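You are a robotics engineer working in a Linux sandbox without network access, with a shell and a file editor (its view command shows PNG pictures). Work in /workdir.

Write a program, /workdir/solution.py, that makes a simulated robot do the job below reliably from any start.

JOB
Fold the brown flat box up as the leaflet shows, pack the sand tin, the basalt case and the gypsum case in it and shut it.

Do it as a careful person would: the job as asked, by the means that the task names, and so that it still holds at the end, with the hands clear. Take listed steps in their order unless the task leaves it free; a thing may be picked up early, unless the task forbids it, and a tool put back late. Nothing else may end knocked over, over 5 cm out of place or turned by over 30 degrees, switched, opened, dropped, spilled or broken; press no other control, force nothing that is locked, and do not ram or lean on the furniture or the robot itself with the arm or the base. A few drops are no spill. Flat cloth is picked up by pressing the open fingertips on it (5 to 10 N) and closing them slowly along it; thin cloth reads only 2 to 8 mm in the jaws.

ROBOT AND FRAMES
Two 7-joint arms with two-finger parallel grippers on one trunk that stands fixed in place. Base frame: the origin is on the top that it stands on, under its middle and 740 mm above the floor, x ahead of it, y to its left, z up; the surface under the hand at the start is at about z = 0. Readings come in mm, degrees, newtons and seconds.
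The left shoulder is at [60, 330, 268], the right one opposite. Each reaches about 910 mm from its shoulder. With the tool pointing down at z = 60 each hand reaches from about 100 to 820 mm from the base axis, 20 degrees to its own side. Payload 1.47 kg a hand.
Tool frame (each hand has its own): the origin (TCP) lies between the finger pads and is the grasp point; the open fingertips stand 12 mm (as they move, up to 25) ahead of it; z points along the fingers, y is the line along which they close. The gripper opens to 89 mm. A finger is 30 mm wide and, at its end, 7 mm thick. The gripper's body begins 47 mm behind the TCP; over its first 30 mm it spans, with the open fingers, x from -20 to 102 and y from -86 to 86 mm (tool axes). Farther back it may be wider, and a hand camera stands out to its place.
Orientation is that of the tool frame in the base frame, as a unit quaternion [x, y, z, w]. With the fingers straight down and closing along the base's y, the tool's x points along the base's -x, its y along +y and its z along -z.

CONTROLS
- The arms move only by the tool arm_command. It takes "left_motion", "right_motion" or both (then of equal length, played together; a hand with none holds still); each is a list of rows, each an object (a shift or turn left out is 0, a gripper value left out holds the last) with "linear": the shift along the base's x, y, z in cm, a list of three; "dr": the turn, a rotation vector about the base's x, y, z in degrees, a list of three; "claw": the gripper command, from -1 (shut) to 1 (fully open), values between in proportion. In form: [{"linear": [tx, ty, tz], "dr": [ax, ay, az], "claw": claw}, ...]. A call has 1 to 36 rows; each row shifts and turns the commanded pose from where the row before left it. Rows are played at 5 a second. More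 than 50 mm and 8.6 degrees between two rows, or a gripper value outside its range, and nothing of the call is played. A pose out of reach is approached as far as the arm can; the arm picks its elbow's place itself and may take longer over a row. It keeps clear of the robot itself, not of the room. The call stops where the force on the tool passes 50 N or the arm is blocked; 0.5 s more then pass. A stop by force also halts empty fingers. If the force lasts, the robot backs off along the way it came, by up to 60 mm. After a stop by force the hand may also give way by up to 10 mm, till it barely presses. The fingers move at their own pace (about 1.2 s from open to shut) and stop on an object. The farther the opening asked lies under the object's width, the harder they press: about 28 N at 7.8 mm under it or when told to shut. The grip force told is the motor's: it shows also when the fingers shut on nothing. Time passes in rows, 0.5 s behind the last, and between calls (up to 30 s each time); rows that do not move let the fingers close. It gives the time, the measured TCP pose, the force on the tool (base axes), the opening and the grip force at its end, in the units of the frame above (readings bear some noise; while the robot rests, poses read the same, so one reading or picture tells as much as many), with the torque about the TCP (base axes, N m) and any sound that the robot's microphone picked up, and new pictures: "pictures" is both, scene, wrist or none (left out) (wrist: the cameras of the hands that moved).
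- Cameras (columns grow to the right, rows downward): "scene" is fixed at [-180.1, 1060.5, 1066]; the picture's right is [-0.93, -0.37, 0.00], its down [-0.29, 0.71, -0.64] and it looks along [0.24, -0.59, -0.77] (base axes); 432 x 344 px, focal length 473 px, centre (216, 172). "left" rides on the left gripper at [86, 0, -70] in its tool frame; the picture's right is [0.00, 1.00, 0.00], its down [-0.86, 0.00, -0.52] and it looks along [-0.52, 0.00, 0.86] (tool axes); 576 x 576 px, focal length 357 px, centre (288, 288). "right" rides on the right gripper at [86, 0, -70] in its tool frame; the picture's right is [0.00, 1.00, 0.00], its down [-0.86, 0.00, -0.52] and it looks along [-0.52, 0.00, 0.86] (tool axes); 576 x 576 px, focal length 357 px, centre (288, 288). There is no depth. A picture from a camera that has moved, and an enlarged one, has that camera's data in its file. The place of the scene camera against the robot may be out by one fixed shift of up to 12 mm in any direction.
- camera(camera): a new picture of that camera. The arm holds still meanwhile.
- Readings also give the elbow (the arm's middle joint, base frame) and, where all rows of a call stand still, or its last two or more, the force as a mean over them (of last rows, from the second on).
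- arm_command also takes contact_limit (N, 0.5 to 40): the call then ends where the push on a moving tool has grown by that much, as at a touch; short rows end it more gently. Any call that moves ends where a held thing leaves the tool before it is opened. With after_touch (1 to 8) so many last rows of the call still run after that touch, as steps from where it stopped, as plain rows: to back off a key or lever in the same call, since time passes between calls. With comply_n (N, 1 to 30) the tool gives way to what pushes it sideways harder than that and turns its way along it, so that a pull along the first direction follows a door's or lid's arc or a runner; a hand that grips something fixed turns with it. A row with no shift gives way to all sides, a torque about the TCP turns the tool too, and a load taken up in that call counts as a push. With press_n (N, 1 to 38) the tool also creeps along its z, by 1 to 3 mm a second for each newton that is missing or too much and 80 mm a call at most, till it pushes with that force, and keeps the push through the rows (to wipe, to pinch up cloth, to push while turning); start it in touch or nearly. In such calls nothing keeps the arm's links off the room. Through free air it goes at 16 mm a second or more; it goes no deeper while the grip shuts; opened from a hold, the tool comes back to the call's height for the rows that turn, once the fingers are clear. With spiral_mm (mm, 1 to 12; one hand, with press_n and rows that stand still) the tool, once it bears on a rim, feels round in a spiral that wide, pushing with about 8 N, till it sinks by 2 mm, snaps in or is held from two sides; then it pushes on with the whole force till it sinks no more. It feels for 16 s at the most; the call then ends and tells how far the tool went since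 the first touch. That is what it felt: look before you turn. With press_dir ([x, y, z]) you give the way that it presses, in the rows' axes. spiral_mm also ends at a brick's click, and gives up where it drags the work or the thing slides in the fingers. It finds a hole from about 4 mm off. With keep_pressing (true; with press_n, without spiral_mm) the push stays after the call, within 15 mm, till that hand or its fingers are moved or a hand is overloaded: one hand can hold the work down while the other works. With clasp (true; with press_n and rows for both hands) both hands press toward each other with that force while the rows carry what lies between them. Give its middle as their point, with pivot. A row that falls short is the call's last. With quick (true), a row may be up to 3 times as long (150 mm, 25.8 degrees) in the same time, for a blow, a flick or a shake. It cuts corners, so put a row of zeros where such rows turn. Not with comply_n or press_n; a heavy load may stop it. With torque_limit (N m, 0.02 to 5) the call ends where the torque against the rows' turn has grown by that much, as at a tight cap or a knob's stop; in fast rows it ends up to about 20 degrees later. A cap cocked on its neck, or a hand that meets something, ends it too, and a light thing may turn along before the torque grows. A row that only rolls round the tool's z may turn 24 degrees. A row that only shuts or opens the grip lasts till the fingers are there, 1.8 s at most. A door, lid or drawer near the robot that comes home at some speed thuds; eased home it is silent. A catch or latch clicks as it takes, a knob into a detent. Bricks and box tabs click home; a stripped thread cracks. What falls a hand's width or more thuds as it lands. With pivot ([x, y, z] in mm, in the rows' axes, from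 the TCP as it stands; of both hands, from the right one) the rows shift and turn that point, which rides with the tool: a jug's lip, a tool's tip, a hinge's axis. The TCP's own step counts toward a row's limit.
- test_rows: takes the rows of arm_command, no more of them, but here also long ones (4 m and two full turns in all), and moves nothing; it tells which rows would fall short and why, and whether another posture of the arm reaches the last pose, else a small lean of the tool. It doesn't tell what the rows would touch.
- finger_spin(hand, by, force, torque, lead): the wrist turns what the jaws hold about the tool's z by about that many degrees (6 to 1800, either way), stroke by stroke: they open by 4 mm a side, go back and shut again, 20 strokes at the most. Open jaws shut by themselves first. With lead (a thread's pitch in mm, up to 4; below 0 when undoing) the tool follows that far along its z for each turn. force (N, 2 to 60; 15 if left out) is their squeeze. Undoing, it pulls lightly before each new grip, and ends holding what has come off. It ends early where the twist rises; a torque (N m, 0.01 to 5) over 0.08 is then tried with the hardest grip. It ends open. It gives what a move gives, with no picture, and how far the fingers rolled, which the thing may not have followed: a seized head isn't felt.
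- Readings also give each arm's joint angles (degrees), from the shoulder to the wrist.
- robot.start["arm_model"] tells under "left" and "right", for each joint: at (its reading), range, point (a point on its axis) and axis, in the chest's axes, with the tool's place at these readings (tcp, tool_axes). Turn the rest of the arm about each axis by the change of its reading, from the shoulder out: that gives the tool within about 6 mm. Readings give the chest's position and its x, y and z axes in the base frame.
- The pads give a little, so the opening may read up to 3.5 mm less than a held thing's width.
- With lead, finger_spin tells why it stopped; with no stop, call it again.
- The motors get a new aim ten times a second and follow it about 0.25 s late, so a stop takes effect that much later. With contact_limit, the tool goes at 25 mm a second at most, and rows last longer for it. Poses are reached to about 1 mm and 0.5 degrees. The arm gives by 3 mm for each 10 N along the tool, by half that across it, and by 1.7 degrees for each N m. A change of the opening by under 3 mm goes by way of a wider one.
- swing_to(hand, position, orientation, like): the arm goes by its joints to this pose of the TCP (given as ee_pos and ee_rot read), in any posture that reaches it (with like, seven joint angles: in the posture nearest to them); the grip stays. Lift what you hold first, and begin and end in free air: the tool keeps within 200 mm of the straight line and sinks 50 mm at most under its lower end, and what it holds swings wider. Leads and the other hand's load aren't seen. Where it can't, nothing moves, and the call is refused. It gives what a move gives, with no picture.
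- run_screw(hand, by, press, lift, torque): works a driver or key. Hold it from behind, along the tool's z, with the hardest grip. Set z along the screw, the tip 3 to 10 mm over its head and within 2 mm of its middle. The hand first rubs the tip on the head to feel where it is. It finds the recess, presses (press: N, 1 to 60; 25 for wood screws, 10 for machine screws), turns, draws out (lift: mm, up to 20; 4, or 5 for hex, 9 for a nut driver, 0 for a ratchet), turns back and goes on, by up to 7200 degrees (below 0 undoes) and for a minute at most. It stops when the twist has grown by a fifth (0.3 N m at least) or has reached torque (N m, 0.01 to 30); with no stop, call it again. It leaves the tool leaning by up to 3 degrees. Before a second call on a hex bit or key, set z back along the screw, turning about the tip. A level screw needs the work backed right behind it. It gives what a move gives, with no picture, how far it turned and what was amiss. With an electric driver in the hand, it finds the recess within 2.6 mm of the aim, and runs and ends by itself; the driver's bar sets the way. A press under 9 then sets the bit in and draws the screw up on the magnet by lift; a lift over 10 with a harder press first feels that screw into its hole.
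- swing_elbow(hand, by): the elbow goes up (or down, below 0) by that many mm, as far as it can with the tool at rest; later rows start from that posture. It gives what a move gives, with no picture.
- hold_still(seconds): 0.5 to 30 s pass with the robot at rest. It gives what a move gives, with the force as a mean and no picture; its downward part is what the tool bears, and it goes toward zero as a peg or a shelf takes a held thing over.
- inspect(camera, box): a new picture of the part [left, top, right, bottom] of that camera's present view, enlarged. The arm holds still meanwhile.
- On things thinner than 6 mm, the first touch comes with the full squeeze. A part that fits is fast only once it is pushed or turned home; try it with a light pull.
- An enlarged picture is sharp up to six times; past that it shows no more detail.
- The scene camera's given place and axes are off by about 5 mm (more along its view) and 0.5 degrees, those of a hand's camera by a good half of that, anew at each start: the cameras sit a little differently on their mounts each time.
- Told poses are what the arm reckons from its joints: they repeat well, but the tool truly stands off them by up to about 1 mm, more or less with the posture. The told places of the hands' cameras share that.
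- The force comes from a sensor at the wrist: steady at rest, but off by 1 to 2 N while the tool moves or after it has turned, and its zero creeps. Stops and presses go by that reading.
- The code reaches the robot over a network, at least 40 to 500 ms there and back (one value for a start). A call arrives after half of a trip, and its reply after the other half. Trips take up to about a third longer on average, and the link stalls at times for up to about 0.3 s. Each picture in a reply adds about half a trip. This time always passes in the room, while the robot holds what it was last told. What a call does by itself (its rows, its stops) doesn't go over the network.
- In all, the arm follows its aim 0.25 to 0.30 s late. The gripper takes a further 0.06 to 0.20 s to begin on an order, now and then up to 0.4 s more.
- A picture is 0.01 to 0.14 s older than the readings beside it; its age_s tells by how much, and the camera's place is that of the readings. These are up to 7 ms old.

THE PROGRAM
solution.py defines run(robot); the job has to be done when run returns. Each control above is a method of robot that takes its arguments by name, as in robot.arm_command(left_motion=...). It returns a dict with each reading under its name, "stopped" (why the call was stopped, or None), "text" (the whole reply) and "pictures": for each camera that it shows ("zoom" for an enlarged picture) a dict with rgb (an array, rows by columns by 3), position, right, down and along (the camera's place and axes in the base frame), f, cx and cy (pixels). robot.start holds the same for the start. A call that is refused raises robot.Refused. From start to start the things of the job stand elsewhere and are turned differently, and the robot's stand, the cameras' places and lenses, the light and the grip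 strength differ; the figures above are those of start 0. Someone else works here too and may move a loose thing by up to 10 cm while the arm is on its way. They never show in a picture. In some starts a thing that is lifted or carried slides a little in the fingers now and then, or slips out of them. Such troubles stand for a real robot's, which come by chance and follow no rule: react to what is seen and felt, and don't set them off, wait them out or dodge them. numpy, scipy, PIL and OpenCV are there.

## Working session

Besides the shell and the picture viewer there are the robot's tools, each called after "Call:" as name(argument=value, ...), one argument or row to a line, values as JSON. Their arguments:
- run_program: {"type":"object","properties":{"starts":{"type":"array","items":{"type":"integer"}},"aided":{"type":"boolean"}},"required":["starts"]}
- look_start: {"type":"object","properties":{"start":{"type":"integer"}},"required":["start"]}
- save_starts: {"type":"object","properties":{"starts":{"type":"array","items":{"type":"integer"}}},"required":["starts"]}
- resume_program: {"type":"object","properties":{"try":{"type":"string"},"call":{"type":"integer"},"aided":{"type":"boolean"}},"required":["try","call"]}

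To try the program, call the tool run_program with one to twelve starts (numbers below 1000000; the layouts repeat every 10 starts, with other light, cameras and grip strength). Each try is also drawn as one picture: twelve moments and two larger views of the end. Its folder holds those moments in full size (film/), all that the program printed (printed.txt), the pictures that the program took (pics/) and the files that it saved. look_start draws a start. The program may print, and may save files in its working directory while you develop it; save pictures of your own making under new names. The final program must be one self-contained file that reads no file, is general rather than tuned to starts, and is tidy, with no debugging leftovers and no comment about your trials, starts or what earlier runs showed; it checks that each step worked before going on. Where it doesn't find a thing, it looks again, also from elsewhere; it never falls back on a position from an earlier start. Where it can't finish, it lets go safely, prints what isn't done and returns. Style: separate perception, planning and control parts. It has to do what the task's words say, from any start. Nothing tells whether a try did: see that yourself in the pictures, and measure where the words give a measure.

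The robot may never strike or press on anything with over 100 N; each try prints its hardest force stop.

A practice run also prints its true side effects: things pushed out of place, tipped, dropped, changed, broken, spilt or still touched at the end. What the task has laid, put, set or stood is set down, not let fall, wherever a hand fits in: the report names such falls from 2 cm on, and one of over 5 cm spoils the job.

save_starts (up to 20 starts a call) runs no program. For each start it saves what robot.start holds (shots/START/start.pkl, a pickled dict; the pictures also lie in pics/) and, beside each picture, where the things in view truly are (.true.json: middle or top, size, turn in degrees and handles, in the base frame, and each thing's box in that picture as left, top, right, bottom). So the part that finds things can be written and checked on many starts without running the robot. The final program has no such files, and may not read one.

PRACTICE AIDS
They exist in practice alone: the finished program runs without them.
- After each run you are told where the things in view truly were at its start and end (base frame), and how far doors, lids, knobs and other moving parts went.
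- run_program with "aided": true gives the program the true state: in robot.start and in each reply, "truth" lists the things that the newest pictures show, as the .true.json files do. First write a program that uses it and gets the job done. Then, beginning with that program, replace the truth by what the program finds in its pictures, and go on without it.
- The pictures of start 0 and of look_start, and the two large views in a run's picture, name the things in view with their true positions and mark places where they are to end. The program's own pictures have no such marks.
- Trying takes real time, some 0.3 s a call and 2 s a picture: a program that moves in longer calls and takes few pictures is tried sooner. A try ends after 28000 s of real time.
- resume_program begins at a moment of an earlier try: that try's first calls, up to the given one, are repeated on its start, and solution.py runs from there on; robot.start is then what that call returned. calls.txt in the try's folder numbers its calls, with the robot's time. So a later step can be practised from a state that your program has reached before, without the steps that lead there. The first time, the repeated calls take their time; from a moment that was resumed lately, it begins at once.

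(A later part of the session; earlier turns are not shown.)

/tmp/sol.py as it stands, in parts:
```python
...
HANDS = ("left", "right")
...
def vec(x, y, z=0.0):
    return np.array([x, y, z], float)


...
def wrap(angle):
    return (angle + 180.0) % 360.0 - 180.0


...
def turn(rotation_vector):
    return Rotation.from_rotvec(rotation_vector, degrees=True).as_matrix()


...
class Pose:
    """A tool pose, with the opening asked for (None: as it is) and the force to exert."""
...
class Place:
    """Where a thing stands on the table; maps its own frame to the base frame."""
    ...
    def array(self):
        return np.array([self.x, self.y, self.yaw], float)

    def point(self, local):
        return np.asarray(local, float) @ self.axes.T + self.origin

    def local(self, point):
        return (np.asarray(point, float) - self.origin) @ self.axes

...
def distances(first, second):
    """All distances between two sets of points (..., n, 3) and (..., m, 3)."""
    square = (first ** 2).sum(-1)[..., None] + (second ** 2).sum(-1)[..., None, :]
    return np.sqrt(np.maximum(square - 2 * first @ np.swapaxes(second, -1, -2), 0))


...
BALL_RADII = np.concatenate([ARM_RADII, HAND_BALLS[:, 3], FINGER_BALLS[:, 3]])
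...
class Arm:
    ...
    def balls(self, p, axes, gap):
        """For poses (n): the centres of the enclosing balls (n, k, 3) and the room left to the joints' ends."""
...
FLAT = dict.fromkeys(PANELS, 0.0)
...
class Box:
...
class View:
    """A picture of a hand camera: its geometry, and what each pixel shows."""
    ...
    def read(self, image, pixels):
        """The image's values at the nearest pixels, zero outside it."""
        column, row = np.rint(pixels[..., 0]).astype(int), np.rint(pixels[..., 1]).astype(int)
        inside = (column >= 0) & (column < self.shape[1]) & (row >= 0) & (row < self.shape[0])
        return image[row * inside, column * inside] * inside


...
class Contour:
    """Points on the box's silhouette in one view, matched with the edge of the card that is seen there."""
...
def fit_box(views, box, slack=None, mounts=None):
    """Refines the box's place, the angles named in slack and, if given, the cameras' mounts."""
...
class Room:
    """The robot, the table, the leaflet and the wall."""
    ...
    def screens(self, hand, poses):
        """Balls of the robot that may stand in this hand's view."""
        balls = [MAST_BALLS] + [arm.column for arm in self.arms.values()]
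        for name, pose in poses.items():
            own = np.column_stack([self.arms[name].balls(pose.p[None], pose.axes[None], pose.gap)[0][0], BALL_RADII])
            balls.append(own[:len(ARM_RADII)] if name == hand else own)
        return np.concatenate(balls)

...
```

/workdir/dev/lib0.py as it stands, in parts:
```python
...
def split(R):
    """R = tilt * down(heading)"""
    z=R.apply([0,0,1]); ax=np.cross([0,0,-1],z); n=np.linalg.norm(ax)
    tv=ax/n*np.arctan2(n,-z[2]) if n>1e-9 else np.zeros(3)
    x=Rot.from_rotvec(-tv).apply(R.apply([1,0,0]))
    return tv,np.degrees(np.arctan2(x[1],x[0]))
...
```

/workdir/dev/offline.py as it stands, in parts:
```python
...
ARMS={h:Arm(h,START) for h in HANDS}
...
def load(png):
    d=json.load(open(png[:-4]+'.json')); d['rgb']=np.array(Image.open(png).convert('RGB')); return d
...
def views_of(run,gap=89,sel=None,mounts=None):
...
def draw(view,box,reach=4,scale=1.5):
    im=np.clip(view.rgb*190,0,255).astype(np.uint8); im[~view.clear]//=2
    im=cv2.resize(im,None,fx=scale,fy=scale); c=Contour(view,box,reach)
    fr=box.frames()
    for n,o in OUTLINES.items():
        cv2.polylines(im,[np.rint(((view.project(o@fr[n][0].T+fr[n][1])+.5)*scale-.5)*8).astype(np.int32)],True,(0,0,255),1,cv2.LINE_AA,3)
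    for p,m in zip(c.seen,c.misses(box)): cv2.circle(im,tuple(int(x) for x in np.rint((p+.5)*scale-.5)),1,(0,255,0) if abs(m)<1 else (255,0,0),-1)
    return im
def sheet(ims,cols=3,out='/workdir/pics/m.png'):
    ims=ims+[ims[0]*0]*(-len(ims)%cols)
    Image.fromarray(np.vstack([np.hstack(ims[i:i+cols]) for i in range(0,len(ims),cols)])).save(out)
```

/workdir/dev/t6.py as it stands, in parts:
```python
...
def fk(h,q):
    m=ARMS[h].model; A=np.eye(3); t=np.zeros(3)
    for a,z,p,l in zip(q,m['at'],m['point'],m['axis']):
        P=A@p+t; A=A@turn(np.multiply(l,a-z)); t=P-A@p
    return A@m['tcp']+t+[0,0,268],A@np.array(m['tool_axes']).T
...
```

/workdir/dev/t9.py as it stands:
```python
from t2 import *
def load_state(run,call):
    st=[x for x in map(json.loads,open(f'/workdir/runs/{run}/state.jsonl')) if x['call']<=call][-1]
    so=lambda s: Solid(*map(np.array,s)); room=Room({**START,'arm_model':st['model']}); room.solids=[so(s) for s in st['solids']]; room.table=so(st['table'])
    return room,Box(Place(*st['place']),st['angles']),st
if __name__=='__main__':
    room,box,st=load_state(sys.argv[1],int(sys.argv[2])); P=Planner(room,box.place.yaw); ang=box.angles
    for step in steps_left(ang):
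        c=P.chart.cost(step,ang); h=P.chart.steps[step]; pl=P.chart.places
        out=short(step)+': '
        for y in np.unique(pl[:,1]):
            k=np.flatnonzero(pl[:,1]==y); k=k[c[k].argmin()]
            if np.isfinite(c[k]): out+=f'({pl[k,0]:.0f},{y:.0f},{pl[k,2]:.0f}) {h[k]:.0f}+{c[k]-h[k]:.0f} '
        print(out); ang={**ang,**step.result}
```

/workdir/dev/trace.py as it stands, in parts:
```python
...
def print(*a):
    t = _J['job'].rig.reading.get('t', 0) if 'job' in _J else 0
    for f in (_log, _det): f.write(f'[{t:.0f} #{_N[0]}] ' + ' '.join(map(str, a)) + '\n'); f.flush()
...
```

```bash
cd /workdir && for d in runs/05[2-5]*; do echo -n "${d##*start}:$(grep -c PICK_UP $d/log.txt)/$(grep -c 'NOTE.*left the tool' $d/log.txt) "; done; echo; grep -B3 "#462\]   NOTE" runs/055_start138/log.txt | cut -c1-400; cat dev/t6.py | head -20; sed -n '460,464p' runs/055_start138/calls.txt
```

```text
120:5/0 121:2/0 122:3/0 123:7/1 124:3/1 125:4/0 126:2/0 127:0/0 128:1/0 129:0/0 2:0/0 121:7/0 122:6/0 124:6/0 125:3/0 126:6/0 127:3/0 128:7/1 129:6/0 130:6/0 131:6/0 132:6/0 133:6/0 134:6/0 135:0/0 136:3/0 137:6/0 138:8/4 139:5/0 
[951 #435] FOLD fold the right front ear in l [126,-106] h 0 helper [50,60] h -135
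[986 #449] look [254,-1,171] agree 0.96 err [0.4,1.0,-0.1] RFE=89(87)
[999 #455] FOLD fold the right back ear in r [126,107] h 180 helper [0,-60] h 0
[1015 #462]   NOTE arm_command stopped in row 12 (left hand): the force on the tool passed its limit at 50 N (the readings are from after the stop); the commanded pose is now the measured one
from offline import *
def fk(h,q):
    m=ARMS[h].model; A=np.eye(3); t=np.zeros(3)
    for a,z,p,l in zip(q,m['at'],m['point'],m['axis']):
        P=A@p+t; A=A@turn(np.multiply(l,a-z)); t=P-A@p
    return A@m['tcp']+t+[0,0,268],A@np.array(m['tool_axes']).T
if __name__=='__main__':
  for l,r in (([77,16,8,117,-3,47,-104],[11,-39,2,122,1,97,128]),([102,-15,-17,116,-4,78,-77],[-52,-59,20,141,17,96,84]),([38,-8,35,99,4,88,133],[-71,-63,24,130,23,110,43]),([-19,-21,-32,106,-11,92,51],[53,-7,26,127,3,59,-43])):
    B=[ARMS[h].balls(fk(h,q)[0][None],fk(h,q)[1][None],89)[0][0] for h,q in zip(HANDS,(l,r))]
    D=distances(*B)-BALL_RADII-BALL_RADII[:,None]; i,j=np.unravel_index(D.argmin(),D.shape); print(D.min(),i,j,B[0][i],B[1][j])
460 1013.2 s arm_command
461 1014.8 s arm_command
462 1017.7 s arm_command
463 1018.8 s hold_still
464 1020.0 s arm_command
```

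```bash
cd /workdir/dev && cat > /tmp/a.py <<'E'
import sys; sys.path.insert(0,'/workdir/dev')
from t6 import *
for l,r in (([52,1,1,157,1,22,-136],[73,-16,1,165,1,31,82]),([52,1,1,157,1,22,-136],[70,-9,-3,163,-1,26,77]),([52,1,1,157,1,22,-136],[76,-21,3,164,2,37,86])):
    B=[ARMS[h].balls(fk(h,q)[0][None],fk(h,q)[1][None],0)[0][0] for h,q in zip(HANDS,(l,r))]
    D=distances(*B)-BALL_RADII-BALL_RADII[:,None]; i,j=np.unravel_index(D.argmin(),D.shape); print(D.min(),i,j,B[0][i],B[1][j])
E
python3 /tmp/a.py; cd ..; grep -h -A3 "FOLD fold" runs/055*/detail.txt | grep -E "F\[-?[0-9]+,-?[0-9]+,[0-9]{2}\]" | sed 's/.*F\[.*,\([0-9]*\)\] g.*/\1/' | sort -n | uniq -c | tr '\n' ' '; ls runs/055_start138/film; cat runs/055_start138/printed.txt | head
```

```text
53.21188975486096 19 15 [167.9  76.7 107.2] [143.4 -30.  131.8]
42.01523381310709 15 15 [257.7  40.7  92.8] [180.3 -29.  113. ]
62.704257249628114 12 19 [261.4  63.8 180.7] [209.3 -62.  168.4]
      1 18       1 19       3 20       3 21       8 22       5 23       8 24       2 25       1 29 00_0s.png
01_36s.png
02_120s.png
03_172s.png
04_248s.png
05_359s.png
06_495s.png
07_696s.png
08_954s.png
09_1118s.png
10_1305s.png
11_1505s.png
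```

```bash
cd /workdir && for k in 0 1 2 3 4 5 6 7 8 9; do for d in runs/05[2-5]*$k; do [ -f $d/log.txt ] && grep -h -m2 -E "SURVEY|leaflet" $d/log.txt | sed -E 's/.*err/err/; s/.*leaflet//; s/\{.*//' | tr -d "\n'()" | sed "s/^/${d##*start} /" && echo; done; done
```

```text
120 err [-1.1,1.0,0.0] [-0.86,0.01,0.51], [-342,598,-65,528,270] table [625,60,795,395] 
130 err [-0.3,0.8,0.2] [[-0.87,0.01,0.5], [-349,603,-28,491,270]] table [630,65,800,395] 
121 err [0.0,-2.2,0.2] None table [310,375,745,450] 
121 err [-0.1,-2.2,0.2] [[0.85,0.04,0.52], [-93,309,399,141,270]] table [310,385,745,450] 
131 err [-0.5,-0.1,0.4] [[0.84,0.07,0.54], [-74,288,403,184,270]] table [310,385,745,445] 
122 err [-0.0,0.1,-0.2] [-0.85,-0.09,0.51], [-259,502,403,27,270] table [630,60,395,795] 

122 err [-0.1,0.2,-0.2] [[-0.85,-0.1,0.51], [-258,499,409,35,270]] table [635,60,395,795] 
132 err [-0.4,0.4,-0.3] [[-0.86,-0.08,0.5], [-269,511,409,67,270]] table [630,65,400,795] 
123 err [0.1,-0.7,-0.1] [0.86,0.13,0.5], [-34,240,506,219,270] table [310,770,890,440] 
133 err [1.4,-2.6,0.1] [[0.85,0.08,0.53], [-41,248,467,148,270]] table [315,380,745,450] 
124 err [-0.3,1.7,-0.1] [-0.86,0.05,0.51], [-319,570,488,-45,270] table [895,60,395,795] 
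124 err [-0.4,1.9,-0.1] [[-0.87,0.04,0.49], [-321,569,497,-46,270]] table [635,60,395,795] 
134 err [0.3,1.4,-0.2] [[-0.86,0.03,0.5], [-320,570,484,-51,270]] table [635,60,395,795] 
125 err [-1.1,1.0,-0.3] [-0.86,0.07,0.5], [-280,525,422,44,270] table [795,60,400,790] 
125 err [-1.1,1.1,-0.3] [[-0.86,0.07,0.5], [-282,526,421,20,270]] table [635,60,400,790] 
135 err [-1.2,2.3,-0.3] [[-0.87,0.05,0.5], [-271,512,400,210,270]] table [625,70,395,800] 
126 err [1.2,0.1,0.1] [-0.86,-0.02,0.51], [-314,566,318,115,270] table [630,65,395,800] 
126 err [0.9,0.2,0.2] [[-0.87,-0.01,0.49], [-323,571,314,138,270]] table [630,65,395,800] 
136 err [-2.1,2.9,-0.0] [[-0.86,0.01,0.5], [-323,574,304,133,270]] table [630,65,400,790] 
127 err [-0.4,-0.8,0.1] sand [63,197,8] true [62.0, 203.0, 10.0] basa [90,100,75] true [92.0, 103.0, 10.0] [-0.84,-0.17,0.52], [-241,483,515,-69,270] table [895,65,395,800] 
127 err [-0.2,-0.5,0.1] sand [62,197,4] true [62.0, 203.0, 10.0] [[-0.84,-0.17,0.51], [-245,485,512,-85,270]] table [630,65,395,800] 
137 err [-1.2,0.7,-0.1] [[-0.83,-0.18,0.53], [-231,473,515,-71,270]] table [630,65,395,795] 
128 err [0.7,0.7,-0.2] [-0.87,0.05,0.5], [-342,594,426,20,270] table [630,65,395,800] 
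128 err [0.6,0.8,-0.2] [[-0.86,0.04,0.51], [-337,590,431,14,270]] table [630,65,395,800] 
138 err [1.0,0.7,-0.1] [[-0.87,0.05,0.5], [-340,592,431,17,270]] table [630,65,400,800] 
129 err [0.8,0.4,-0.1] [-0.87,-0.01,0.48], [-334,582,356,66,270] table [625,60,500,695] 
129 err [0.9,0.4,-0.1] [[-0.87,-0.02,0.5], [-328,578,376,60,270]] table [635,60,500,695] 
139 err [-0.3,2.4,-0.1] [[-0.87,-0.01,0.49], [-327,576,360,107,270]] table [635,60,495,695] 
```

```bash
cd /workdir && grep -v NOTE runs/055_start136/log.txt | cut -c1-150 | head -20; cat dev/t8.py; cat > dev/t10.py <<'E'
from t9 import *
run=sys.argv[1]; room,box,st=load_state(run,int(sys.argv[2])); M={h:np.array(m) for h,m in st['mounts'].items()}; print(M)
fs=sorted(glob.glob(f'/workdir/runs/{run}/pics/*t.png')); print([os.path.basename(f)[:5] for f in fs])
V=views_of(run,mounts=M)
sheet([draw(V[int(k)],box,6,.75) for k in sys.argv[3:]])
E
cd dev; python3 t10.py 055_start136 170 18 19 22 23 -3 -4
```

```text
[93 #61] SURVEY [209,-208,182] agree 0.93 err [-2.1,2.9,-0.0]
[93 #61]  leaflet [('[-0.86,0.01,0.5]', '[-323,574,304,133,270]')] table [630,65,400,790] {'san': '[124,72,-2]', 'bas': '[249,236,124]', 'gyp': '[258,
[130 #64] PICK_UP l [123,76,2] 53 lean 0
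[144 #71] SET_DOWN l [500,250,90] 53 lean 0
[162 #80] look [209,-208,182] agree 0.99 err [-1.6,2.8,-0.1] basa [242,239,123] true [247.0, 237.0, 10.0] gyps [251,57,84] true [256.0, 53.0, 10.0]
[186 #85] PICK_UP r [254,50,83] 48 lean 0
[201 #92] SET_DOWN r [450,-450,0] 48 lean 0
[214 #100] look [209,-208,182] agree 0.98 err [-1.8,2.9,-0.1] basa [243,240,123] true [247.0, 237.0, 10.0] gyps [451,-446,1] true [453.0, -450.0, 10.0
[236 #106] DRAG l [-40,80] -> [120,-150,182]
[260 #116] look [127,-162,183] agree 0.99 err [-1.8,2.8,-0.4] basa [242,239,124] true [247.0, 237.0, 10.0] gyps [450,-447,1] true [453.0, -450.0, 10.0
[288 #124] FOLD raise the left side l [-162,-65] h 180 helper [58,-60] h 0
[307 #133]   felt [1.6,-0.1]
[357 #146] look [125,-163,184] agree 0.85 err [-3.5,3.2,0.0] LS=87(87) LFE=-13(-13) LBE=-13(-13) basa [242,238,124] true [247.0, 237.0, 10.0] gyps [45
[371 #151] PICK_UP r [244,237,125] 48 lean 0
[389 #159] SET_DOWN r [350,-550,135] 48 lean 0
[403 #167] look [127,-163,183] agree 0.82 err [-2.3,3.3,-0.3] gyps [449,-447,1] true [453.0, -450.0, 10.0] basa [350,-550,135] true [355.0, -554.0, 10
[415 #172] Setback: the box is not where it was
[431 #182] look [125,-163,184] agree 0.87 err [-3.7,3.0,-0.0] gyps [449,-447,1] true [453.0, -450.0, 10.0] basa [350,-550,135] true [355.0, -554.0, 10
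[444 #187] Setback: the box is not where it was
[458 #197] look [126,-163,183] agree 0.88 err [-3.2,3.0,-0.1] gyps [449,-447,1] true [453.0, -450.0, 10.0] basa [350,-550,135] true [355.0, -554.0, 10
from offline import *
import sol
for run in ('052_start120','052_start123'):
    S=[json.loads(l) for l in open(f'../runs/{run}/state.jsonl')]
    calls=[l.split() for l in open(f'../runs/{run}/calls.txt')]
    nums=sorted({int(os.path.basename(f).split('_')[0]) for f in glob.glob(f'../runs/{run}/pics/*t.png')})[1:]
    cam=[int(c[0]) for c in calls if c[-1]=='camera']
    for st in [s for s in S if s['angles']['lid']>50][:3]:
        k=max(i for i,c in enumerate(cam) if c<=st['call']); V=views_of(run,sel=lambda n:n in nums[k-1:k+1],mounts={h:np.array(m) for h,m in st['mounts'].items()})
        b=Box(Place(*st['place']),st['angles']).bent({'left wing':87,'right wing':87,'flap':90,'back wall':90})
        print(run,st['call'],st['truth']['back wall'],st['truth']['lid'],[(l,int(likeness(V,b.bent({'lid':l}))),round(agreement(V,b.bent({'lid':l})),2)) for l in (56,60,64,76,80,84,87,90)])
    if '120' in run: sheet([draw(v,b.bent({'lid':90}),scale=1.2) for v in V],2)
{'left': array([-7.2,  0.4, -1.6,  0.4,  0.6,  0.6]), 'right': array([-1.6,  4. , -3.7,  0.4,  0.2, -0.4])}
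['000_l', '000_r', '008_l', '009_r', '014_l', '015_r', '023_l', '024_r', '029_l', '030_r', '035_l', '036_r', '041_l', '042_r', '047_l', '048_r', '053_l', '054_r', '061_l', '062_r', '067_l', '068_r', '073_l', '074_r', '078_l', '097_l', '098_r', '104_r', '120_l', '121_r', '128_l', '139_l', '140_r', '148_l', '149_r', '174_l', '175_r', '180_r', '197_l', '198_r', '203_l', '213_l', '214_r', '220_l', '229_l', '230_r', '236_l', '245_l', '246_r', '252_l', '261_l', '262_r', '268_l', '277_l', '278_r', '284_l']
```

View /workdir/pics/m.png

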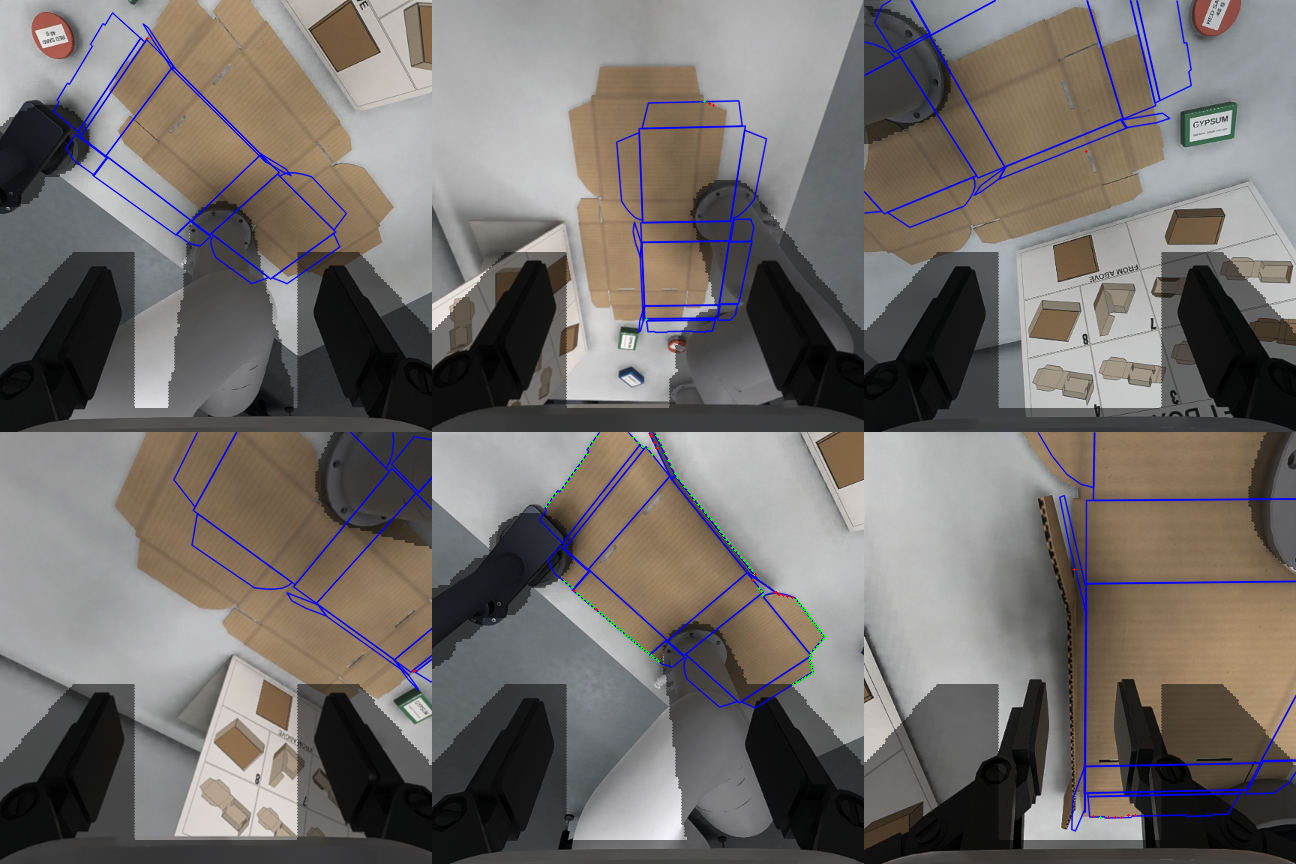

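```bash
cd /workdir/dev && cat > t11.py <<'E'
from t9 import *
def survey_views(run):
    st=json.loads(open(f'/workdir/runs/{run}/state.jsonl').readline())
    n=sum(1 for l in open(f'/workdir/runs/{run}/calls.txt') if l.split()[-1]=='camera' and int(l.split()[0])<=st['call'])
    nums=sorted({int(os.path.basename(f).split('_')[0]) for f in glob.glob(f'/workdir/runs/{run}/pics/*t.png')})[1:n+1]
    out=[]
    for a,b in zip(nums[::2],nums[1::2]):
        D={h:load(f'/workdir/runs/{run}/pics/{k:03d}_{h}.png') for h,k in zip(HANDS,(a,b))}
        poses={h:Pose(*tcp(D[h]),89) for h in HANDS}
        out+=[View(D[h],h,89,ROOM.screens(h,poses),np.zeros(6)) for h in HANDS]
    return out,st
ROOM=Room(START)
RUNS=[os.path.basename(d) for d in sorted(glob.glob('/workdir/runs/05[45]*'))]
if __name__=='__main__':
    ims=[]
    for run in RUNS[-4:-1]:
        V,st=survey_views(run)
        for h in HANDS:
            b=np.percentile([v.value for v in V if v.hand==h],75,axis=0)
            ims.append(cv2.cvtColor(np.clip(b[300:440,60:516]*230,0,255).astype(np.uint8),cv2.COLOR_GRAY2RGB))
    sheet([cv2.resize(i,None,fx=1.4,fy=1.4) for i in ims],2); print(open(glob.glob(f'/workdir/runs/{run}/pics/008*.json')[0]).read())
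E
python3 t11.py
```

```text
{"position": [204.6, -149.5, 470.1], "right": [0.0071, 1.0, -0.0011], "down": [0.8553, -0.0055, 0.5181], "along": [0.5181, -0.0046, -0.8553], "f": 356.8, "cx": 288.0, "cy": 288.0, "age_s": 0.024}
```

View /workdir/pics/m.png

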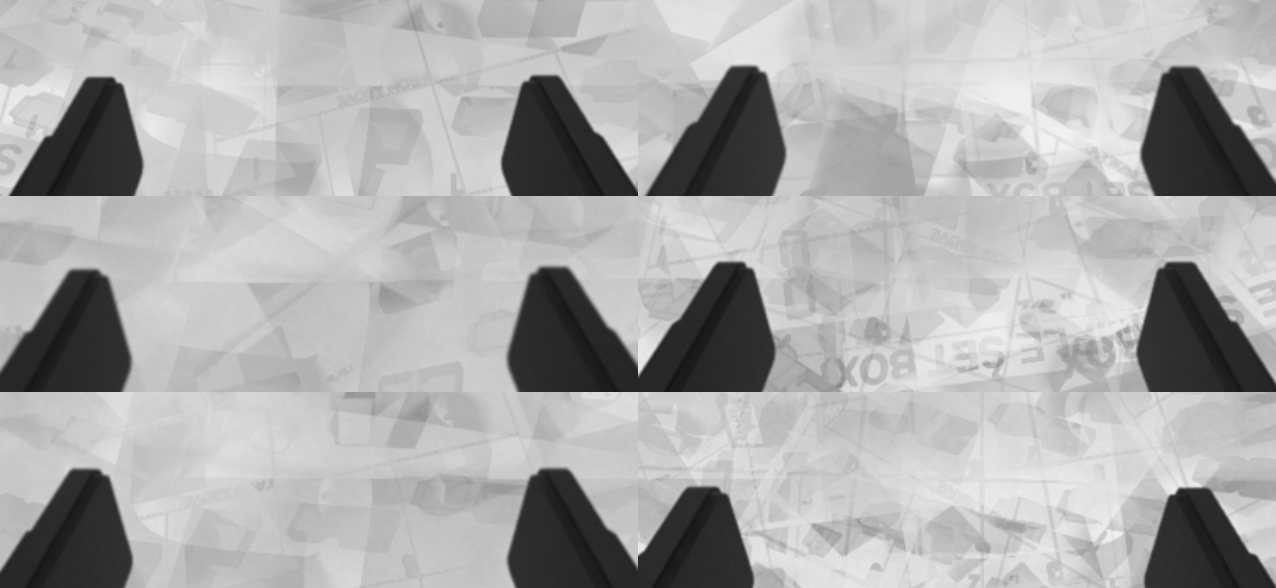

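```bash
cd /workdir/dev && cat > t12.py <<'E'
from t11 import *
def tips(V):
    dark=np.clip((0.62-np.percentile([v.value for v in V],75,axis=0))/0.3,0,1); dark[:300]=0; out=[]
    for half in (slice(0,288),slice(288,576)):
        d=dark[:,half]; w=d.sum(1); c=np.cumsum(w); r=np.interp([60,200],c,np.arange(576)+.5)
        band=d[int(r[0]):int(r[1])+1].sum(0); out.append((half.start+(band*np.arange(288)).sum()/band.sum(),r[0]))
    return np.array(out)
def prep(run):
    V,st=survey_views(run); M={h:np.zeros(6) for h in HANDS}; box=fit_box(V,Box(Place(*st['place']),FLAT),mounts=M)
    C=[Contour(v,box,3) for v in V]
    return dict(run=run,true=st['true_place'],place=box.place.array,M=M,tips={h:tips([v for v in V if v.hand==h]) for h in HANDS},
      obs=[(v.hand,v.told,v.focal,v.centre,c.flat,c.seen,c.normals) for v,c in zip(V,C)])
from multiprocessing import Pool
with Pool(2) as p: D=p.map(prep,RUNS)
pickle.dump(D,open('/tmp/cal.pkl','wb'))
for d in D: print(d['run'][-3:],[o[2] for o in d['obs'][:2]],d['tips']['left'].ravel(),d['tips']['right'].ravel(),sum(len(o[4]) for o in d['obs']))
E
time python3 t12.py
cat > t13.py <<'E'
from offline import *
D=pickle.load(open('/tmp/cal.pkl','rb'))
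def solve(d,fix=False,tip=None,extra=(),wp=1,wt=3,sp=(3,3,3,.4,.4,.4)):
    def unpack(x): return Place(*(np.array(d['true'])+x[:3])),dict(zip(HANDS,x[3:15].reshape(2,6))),dict(zip(HANDS,x[15:].reshape(2,5)))
    def proj(L,f,c,e):
        u=L[:,:2]/L[:,2:]; return c+e[3:5]+f*(1+e[0]/100)*u*(1+e[1]/100*(u**2).sum(1,keepdims=True))
    def res(x,raw=False):
        P,M,E=unpack(x); r=[]
        for h,told,f,c,flat,seen,n in d['obs']:
            pos=told[0]+told[1]@M[h][:3]; A=told[1]@turn(M[h][3:]); r.append(((proj((P.point(flat)-pos)@A,f,c,E[h])-seen)*n).sum(1)+E[h][2])
        r=np.concatenate(r)
        if raw: return r
        out=[np.sign(r)*.75*np.sqrt(np.log1p((r/.75)**2)),x[:3]*([30,30,30] if fix else 0),wp*x[3:15]/np.tile(sp,2),x[15:]*np.tile([.3 if k in extra else 1e3 for k in 'fkbcc'],2)]
        if tip is not None:
            for o in d['obs'][:2]:
                h=o[0]; out.append(wt*(proj((tip-M[h][:3])@turn(M[h][3:]),o[2],o[3],E[h])-d['tips'][h]).ravel())
        return np.concatenate(out)
    e=d['place']-d['true']; e[2]=wrap(e[2])
    x=least_squares(res,np.r_[e,d['M']['left'],d['M']['right'],np.zeros(10)],max_nfev=25).x
    return x,np.median(abs(res(x,True)))
if __name__=='__main__':
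  for d in D[-10:]:
    a,ra=solve(d); b,rb=solve(d,extra='fkb')
    print(d['run'][-3:],a[:3],'%.2f'%ra,'|',b[:3],'%.2f'%rb,b[3:6],b[9:12],b[15:18],b[20:23])
E
time python3 t13.py
```

```text
121 [356.8, 356.8] [127.4 354.5 454.6 355.5] [127.  358.4 449.5 358.2] 1872
122 [356.8, 356.8] [114.2 361.8 448.9 361.1] [132.6 355.2 457.8 355. ] 1913
124 [356.8, 356.8] [116.  353.2 456.  352.6] [124.1 355.9 449.4 355.9] 1952
125 [356.8, 356.8] [129.3 354.5 449.2 354.4] [123.  357.7 440.9 357. ] 1994
126 [356.8, 356.8] [127.9 357.7 455.4 358.5] [119.8 358.8 453.1 357.9] 2038
127 [356.8, 356.8] [130.4 349.5 442.  350. ] [115.7 364.1 449.5 365.7] 1904
128 [356.8, 356.8] [124.6 350.4 450.3 350.5] [117.2 360.9 455.9 360.8] 2232
129 [356.8, 356.8] [132.5 359.6 462.  359.5] [128.  342.4 450.8 342.5] 2037
130 [356.8, 356.8] [108.1 367.7 465.3 367.4] [124.7 349.5 441.1 347.7] 2243
131 [356.8, 356.8] [138.4 348.9 461.  350.6] [121.6 346.5 455.3 347.3] 1863
132 [356.8, 356.8] [123.3 353.5 429.2 352.7] [116.9 355.2 435.  354.6] 1968
133 [356.8, 356.8] [125.8 356.3 455.  356. ] [113.7 362.  463.6 362.9] 1876
134 [356.8, 356.8] [106.4 349.6 449.6 349.9] [130.1 356.8 454.3 357.6] 1953
135 [356.8, 356.8] [120.1 360.6 452.  361. ] [111.2 365.3 460.4 365.8] 1948
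136 [356.8, 356.8] [131.9 357.8 448.2 356.6] [136.  350.2 449.2 350.4] 1935
137 [356.8, 356.8] [120.7 355.1 454.5 353.3] [126.3 349.9 446.2 349.8] 1934
138 [356.8, 356.8] [121.2 357.7 454.7 357.3] [106.1 370.  456.1 370.9] 2226
139 [356.8, 356.8] [135.5 345.5 451.1 345.2] [130.4 348.5 457.2 349.1] 2025
130 [-0.3  0.8  0.2] 0.38 | [-0.3  1.1  0.2] 0.31 [ 0.4 -3.3 11.6] [1.4 2.  0.5] [-0.8 -0.   0. ] [-0.7 -0.5  0.5]
131 [-0.5 -0.1  0.4] 0.33 | [-0.   0.4  0.3] 0.29 [-3.4  2.  -2.7] [0.1 0.6 6.1] [ 0.6 -0.  -0.6] [-0.3 -0.6  0.2]
132 [-0.4  0.4 -0.3] 0.28 | [-0.5  0.4 -0.3] 0.26 [ 4.5 -1.7 -3.4] [ 3.4 -1.  -1.3] [-1.  -0.7  0. ] [-0.3 -0.   0.1]
133 [ 1.4 -2.6  0.1] 0.28 | [ 1.3 -2.5  0. ] 0.27 [-0.2 -0.8  2.7] [-0.7 -1.5  9.9] [-0.5 -0.2  0. ] [-0.7 -0.1  0.2]
134 [ 0.3  1.4 -0.2] 0.27 | [ 0.4  1.3 -0.2] 0.25 [3.1 2.  7.1] [-1.6 -2.3  2. ] [-0.6  0.1  0.1] [-0.5 -0.1 -0.2]
135 [-1.2  2.3 -0.3] 0.30 | [-1.2  2.2 -0.3] 0.28 [ 1.7 -2.   6.7] [ 1.6 -2.8  8. ] [-1.2 -0.3  0.2] [-0.2 -0.1 -0.1]
136 [-2.9  2.6  0.2] 0.53 | [-1.8  2.3  0. ] 0.52 [-6.  -1.4  1.2] [-1.9  2.5 -0.8] [-0.9  0.1  0.2] [-0.1  0.1 -1. ]
137 [-1.2  0.7 -0.1] 0.30 | [-1.1  0.7 -0.1] 0.27 [0.8 0.7 7.1] [ 1.   0.9 -0.3] [-1.  -0.5 -0.3] [-0.3 -0.3 -0.1]
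138 [ 1.   0.7 -0.1] 0.39 | [ 1.   0.7 -0.1] 0.37 [ 2.7 -0.5  3.4] [ 2.1 -3.2  8.3] [-0.8  0.2  0. ] [-0.3  0.2  0.2]
139 [-0.3  2.4 -0.1] 0.37 | [-0.6  2.3 -0. ] 0.30 [-1.4  1.8  1. ] [-1.2  1.1  3.8] [-1.1 -0.2  0.4] [-0.5 -0.5  0.1]
real	1m50.195s
user	3m34.079s
sys	0m1.845s

real	0m8.334s
user	0m15.738s
sys	0m0.117s
```

```bash
cd /workdir/dev && cat > t14.py <<'E'
from t13 import *
np.set_printoptions(precision=2)
T=np.array([d['tips'][h] for d in D for h in HANDS]); u=(T-287.5)/356.8; 
sep=(u[:,1,0]-u[:,0,0])/2; print('half sep',1/np.mean(1/sep),'row',np.mean(u[...,1].mean(1)/sep)/np.mean(1/sep),'mid',u[...,0].mean())
for extra in ('','fb'):
  P=[]
  for d in D:
    x,_=solve(d,extra=extra)
    for k,h in enumerate(HANDS):
        m=x[3+6*k:9+6*k]; r=np.c_[(d['tips'][h]-287.5)/356.8/(1+x[15+5*k]/100),[1,1]]@turn(m[3:]).T; P.append((m[:3]+r*(107.3-m[2])/r[:,2:])[:,:2])
  P=np.array(P); Q=np.c_[P[...,0].mean(1),P[...,1].mean(1),(P[:,1,0]-P[:,0,0])/2,P[:,1,1]-P[:,0,1]]; print(extra,np.median(Q,0),Q.std(0),np.median(abs(Q-np.median(Q,0)),0)*1.5)
tip=np.array([[-49.4,20.5,107.3],[49.4,20.5,107.3]])
for kw in (dict(),dict(tip=tip),dict(tip=tip,extra='f'),dict(tip=tip,extra='fb'),dict(tip=tip,extra='fbkc'),dict(tip=tip,wt=8,extra='f')):
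    R=[solve(d,**kw) for d in D]; E=np.array([[*Place(0,0,d['true'][2]).local(vec(*x[:2]))[:2],x[2]] for d,(x,_) in zip(D,R)])
    print({k:v for k,v in kw.items() if k!='tip'},'tip' in kw,E.mean(0),E.std(0),E[-4],np.mean([r for _,r in R]).round(3),R[-4][1].round(2),np.mean([x[15:20] for x,_ in R],0),np.std([x[15:20] for x,_ in R],0))
d=D[-4]; x,_=solve(d,tip=tip); P=Place(*(d['true']+x[:3])); M=dict(zip(HANDS,x[3:15].reshape(2,6)))
for h,told,f,c,flat,seen,n in d['obs']:
    L=(P.point(flat)-told[0]-told[1]@M[h][:3])@told[1]@turn(M[h][3:]); r=((c+f*L[:,:2]/L[:,2:]-seen)*n).sum(1); print(h[0],len(r),np.round(np.median(abs(r)),1) if len(r) else '',end='; ')
E
python3 t14.py; sed -n '1,/SURVEY/p' ../runs/055_start136/detail.txt | grep -v swing | sed 's/ F\[[^]]*\] g[0-9.]*//g' | cut -c1-140
```

```text
half sep 0.4597811938389012 row 0.19044635084944658 mid 9.299340645008147e-05
 [ 0.22 19.84 49.1  -0.06] [1.27 0.87 0.39 0.25] [0.74 0.66 0.41 0.18]
fb [ 0.33 19.53 48.42 -0.1 ] [1.06 0.54 0.52 0.24] [0.73 0.64 0.54 0.18]
{} False [ 0.32 -1.12 -0.04] [0.99 0.95 0.21] [ 2.86 -2.72  0.23] 0.333 0.53 [-0. -0.  0. -0.  0.] [0. 0. 0. 0. 0.]
{} True [ 0.33 -1.13 -0.04] [1.   0.94 0.2 ] [ 2.9  -2.62  0.26] 0.365 0.58 [ 0.  0.  0. -0.  0.] [0. 0. 0. 0. 0.]
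{'extra': 'f'} True [ 0.32 -1.13 -0.04] [0.99 0.94 0.21] [ 2.92 -2.74  0.26] 0.355 0.57 [ 0.15  0.    0.   -0.    0.  ] [0.26 0.   0.   0.   0.  ]
{'extra': 'fb'} True [ 0.29 -1.07 -0.04] [0.82 0.9  0.18] [ 1.9  -2.31  0.1 ] 0.326 0.49 [ 0.03  0.    0.15 -0.    0.  ] [0.43 0.   0.36 0.   0.  ]
{'extra': 'fbkc'} True [ 0.25 -1.08 -0.05] [0.76 0.91 0.18] [ 1.2  -2.3  -0.02] 0.318 0.5 [-0.06 -0.05  0.08 -0.32  1.23] [0.47 0.35 0.36 0.78 0.95]
{'wt': 8, 'extra': 'f'} True [ 0.27 -1.14 -0.05] [0.89 0.96 0.19] [ 2.16 -2.86  0.01] 0.366 0.71 [ 0.18  0.    0.   -0.    0.  ] [0.26 0.   0.   0.   0.  ]
l 50 3.0; r 99 0.7; l 25 3.1; r 139 0.6; l 0 ; r 114 0.4; l 0 ; r 112 0.5; l 0 ; r 153 0.3; l 90 0.6; r 161 0.5; l 35 0.9; r 88 0.8; l 54 0.6; r 73 0.4; l 160 1.0; r 175 0.3; l 131 0.8; r 111 0.8; l 69 3.3; r 96 0.3;    9 #6 l [290.3,150.3,387.8] q[39,-34,0,119,0,95,-142] | r [290.7,-149.6,387.6] q[39,-34,0,119,0,95,-142]
   13 #11 l [289.1,250.0,388.4] q[21,-43,-1,124,-1,99,-145] | r [290.0,-250.1,387.7] q[20,-43,0,124,0,98,-146]
   24 #18 l [279.6,430.6,387.9] q[-20,-43,-2,124,-2,99,-157] | r [280.1,-430.0,388.0] q[-21,-43,-2,124,-1,99,-157]
   30 #23 l [329.6,400.4,408.1] q[-15,-35,0,116,0,99,-95] | r [329.9,-400.1,407.9] q[-14,-35,0,116,0,99,-95]
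   36 #28 l [339.9,430.2,427.6] q[-20,-30,0,110,0,100,-40] | r [340.2,-429.8,427.6] q[-19,-30,0,109,0,101,-40]
   42 #33 l [300.4,139.7,407.9] q[40,-30,-1,113,0,97,39] | r [299.5,-140.5,407.6] q[40,-30,-1,113,0,97,39]
   47 #38 l [265.4,229.6,388.8] q[39,-29,-15,113,3,114,18] | r [265.0,-230.7,388.4] q[39,-29,-15,113,3,114,18]
   53 #43 l [264.6,129.2,388.5] q[43,-20,-8,108,11,110,38] | r [265.4,-129.6,388.0] q[43,-20,-8,108,11,110,38]
   77 #49 l [206.4,-161.6,367.9] q[67,9,8,82,-1,90,121] | r [216.5,-502.0,367.9] q[-47,-46,0,129,0,97,41]
   82 #54 l [204.9,-122.1,287.9] q[64,-1,8,106,0,75,109] | r [216.5,-502.3,287.9] q[-47,-50,0,144,0,86,-14]
   93 #59 l [204.0,-122.0,317.9] q[61,-1,11,101,0,80,-126] | r [263.9,-422.8,317.9] q[-26,-51,1,140,1,91,118]
[93 #61] SURVEY [209,-208,182] agree 0.93 err [-2.1,2.9,-0.0]
```

```bash
cd /workdir && grep -A7 "FOLD lower" runs/055_start132/detail.txt | grep -v -e Setback | cut -c1-175 | sed -n '1,14p;33,40p'; grep -E "look" runs/055_start132/log.txt | tail -12 | cut -c1-110
```

```text
[1685 #667] FOLD lower the lid with its wings inside l [137,194] h 0 helper [-137,194] h 0
   1688 #668 l [134.8,195.6,158.2] F[1,0,-1] g0.0 q[91,1,6,124,-5,56,-88] | r [-134.7,196.7,157.8] F[0,0,0] g0.0 q[36,-33,-2,154,2,62,-139]
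   1692 #669 l [98.8,196.4,157.6] F[7,1,-1] g0.0 q[88,2,4,123,-4,55,-93] | r [-100.4,197.2,156.4] F[-5,2,2] g0.0 q[38,-39,0,158,4,63,-135]
[1692 #670]   NOTE arm_command left hand out of reach, approached as far as the arm can: row 20 (row 20: the arm would meet the robot's body; short by 5.0 mm and 0.0 degrees)
   1697 #670 l [97.3,107.9,185.3] F[5,0,0] g0.0 q[91,-17,0,138,-4,59,-95] | r [-100.4,103.3,182.4] F[-5,0,0] g0.0 q[42,-24,7,143,7,62,-127]
   1700 #672 l [97.3,107.8,185.3] F[5,0,1] g0.0 q[91,-17,0,138,-4,59,-95]
   1702 #673 l [95.6,107.0,234.9] F[1,0,-1] g0.0 q[90,-20,0,132,-4,68,-95]
--
[1781 #705] FOLD lower the lid with its wings inside r [137,194] h 0 helper [-137,194] h 0
   1784 #706 l [-134.7,196.1,157.7] F[1,0,-1] g0.0 q[61,18,4,101,2,63,-125] | r [135.3,196.3,157.8] F[0,0,1] g0.0 q[103,-54,2,165,-2,70,-66]
   1788 #707 l [-98.8,198.2,156.9] F[-5,0,0] g0.0 q[62,15,6,106,2,61,-122] | r [100.5,196.7,157.3] F[6,0,1] g0.0 q[99,-58,-2,167,-6,72,-72]
[1788 #708]   NOTE arm_command right hand out of reach, approached as far as the arm can: row 19 (row 19: the arm would meet the robot's body; short by 5.0 mm and 0.0 degrees)
   1792 #708 l [-96.9,108.2,183.4] F[-4,1,0] g0.0 q[58,-1,4,121,4,62,-128] | r [100.5,114.0,184.1] F[5,0,2] g0.0 q[98,-37,-5,152,-7,66,-75]
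   1795 #710 r [100.6,114.0,184.1] F[5,0,2] g0.0 q[98,-37,-5,152,-7,66,-75]
[2075 #820] FOLD lower the lid with its wings inside r [137,194] h 0 helper [-137,194] h 0
   2078 #821 l [-134.7,200.1,156.4] F[0,0,-1] g0.0 q[58,10,4,112,3,60,-127] | r [135.0,200.0,155.9] F[0,0,0] g0.0 q[100,-41,3,160,-2,63,-69]
   2082 #822 l [-98.2,201.8,154.5] F[-6,1,0] g0.0 q[60,7,6,117,3,58,-123] | r [100.5,200.4,155.0] F[6,0,1] g0.0 q[97,-44,-1,162,-5,64,-74]
[2082 #823]   NOTE arm_command right hand out of reach, approached as far as the arm can: row 10 (row 10: the arm would meet the robot's body; short by 5.0 mm and 0.0 degrees)
   2085 #823 l [-97.9,157.9,174.2] F[-4,1,-2] g0.0 q[58,-1,5,123,4,60,-127] | r [100.5,161.0,174.8] F[5,0,2] g0.0 q[96,-36,-2,154,-5,63,-75]
   2088 #825 r [100.4,160.8,174.9] F[5,0,2] g0.0 q[96,-36,-2,154,-5,63,-75]
[2088 #826]   NOTE arm_command right hand out of reach, approached as far as the arm can: row 1 (row 1: the arm would meet the robot's body; short by 7.0 mm and 0.0 degrees)
[1581 #621] look [192,50,187] agree 0.95 err [-0.0,-0.8,0.0]
[1630 #645] look [192,50,187] agree 0.96 err [-0.3,-0.9,0.1]
[1666 #661] look [181,49,172] agree 0.98 err [0.7,-0.9,-0.0]
[1720 #681] look [159,57,175] agree 0.96 err [2.2,-0.5,-0.6] L=16(16) F=95(80) LS=92(89) LW=66(62) RS=87(89) R
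[1762 #698] look [180,49,172] agree 0.94 err [2.3,-0.7,-0.3]
[1817 #718] look [154,58,176] agree 0.94 err [2.7,-1.0,-0.4] L=19(15)
[1857 #735] look [180,49,172] agree 0.92 err [3.1,-1.5,-0.2] L=16(15)
[1909 #755] look [159,58,176] agree 0.93 err [2.7,-1.4,-0.4]
[1951 #773] look [177,49,172] agree 0.94 err [0.2,-1.0,-0.2]
[2007 #793] look [154,57,175] agree 0.94 err [2.5,-0.5,-0.6] BW=37(40) L=19(15)
[2055 #813] look [178,99,172] agree 0.95 err [0.4,-0.7,0.2] LS=89(89) RS=89(89)
[2112 #836] look [144,84,186] agree 0.94 err [0.8,-0.4,0.1] BW=40(41) L=17(15) gyps [191,49,4] true [190.0, 54
```

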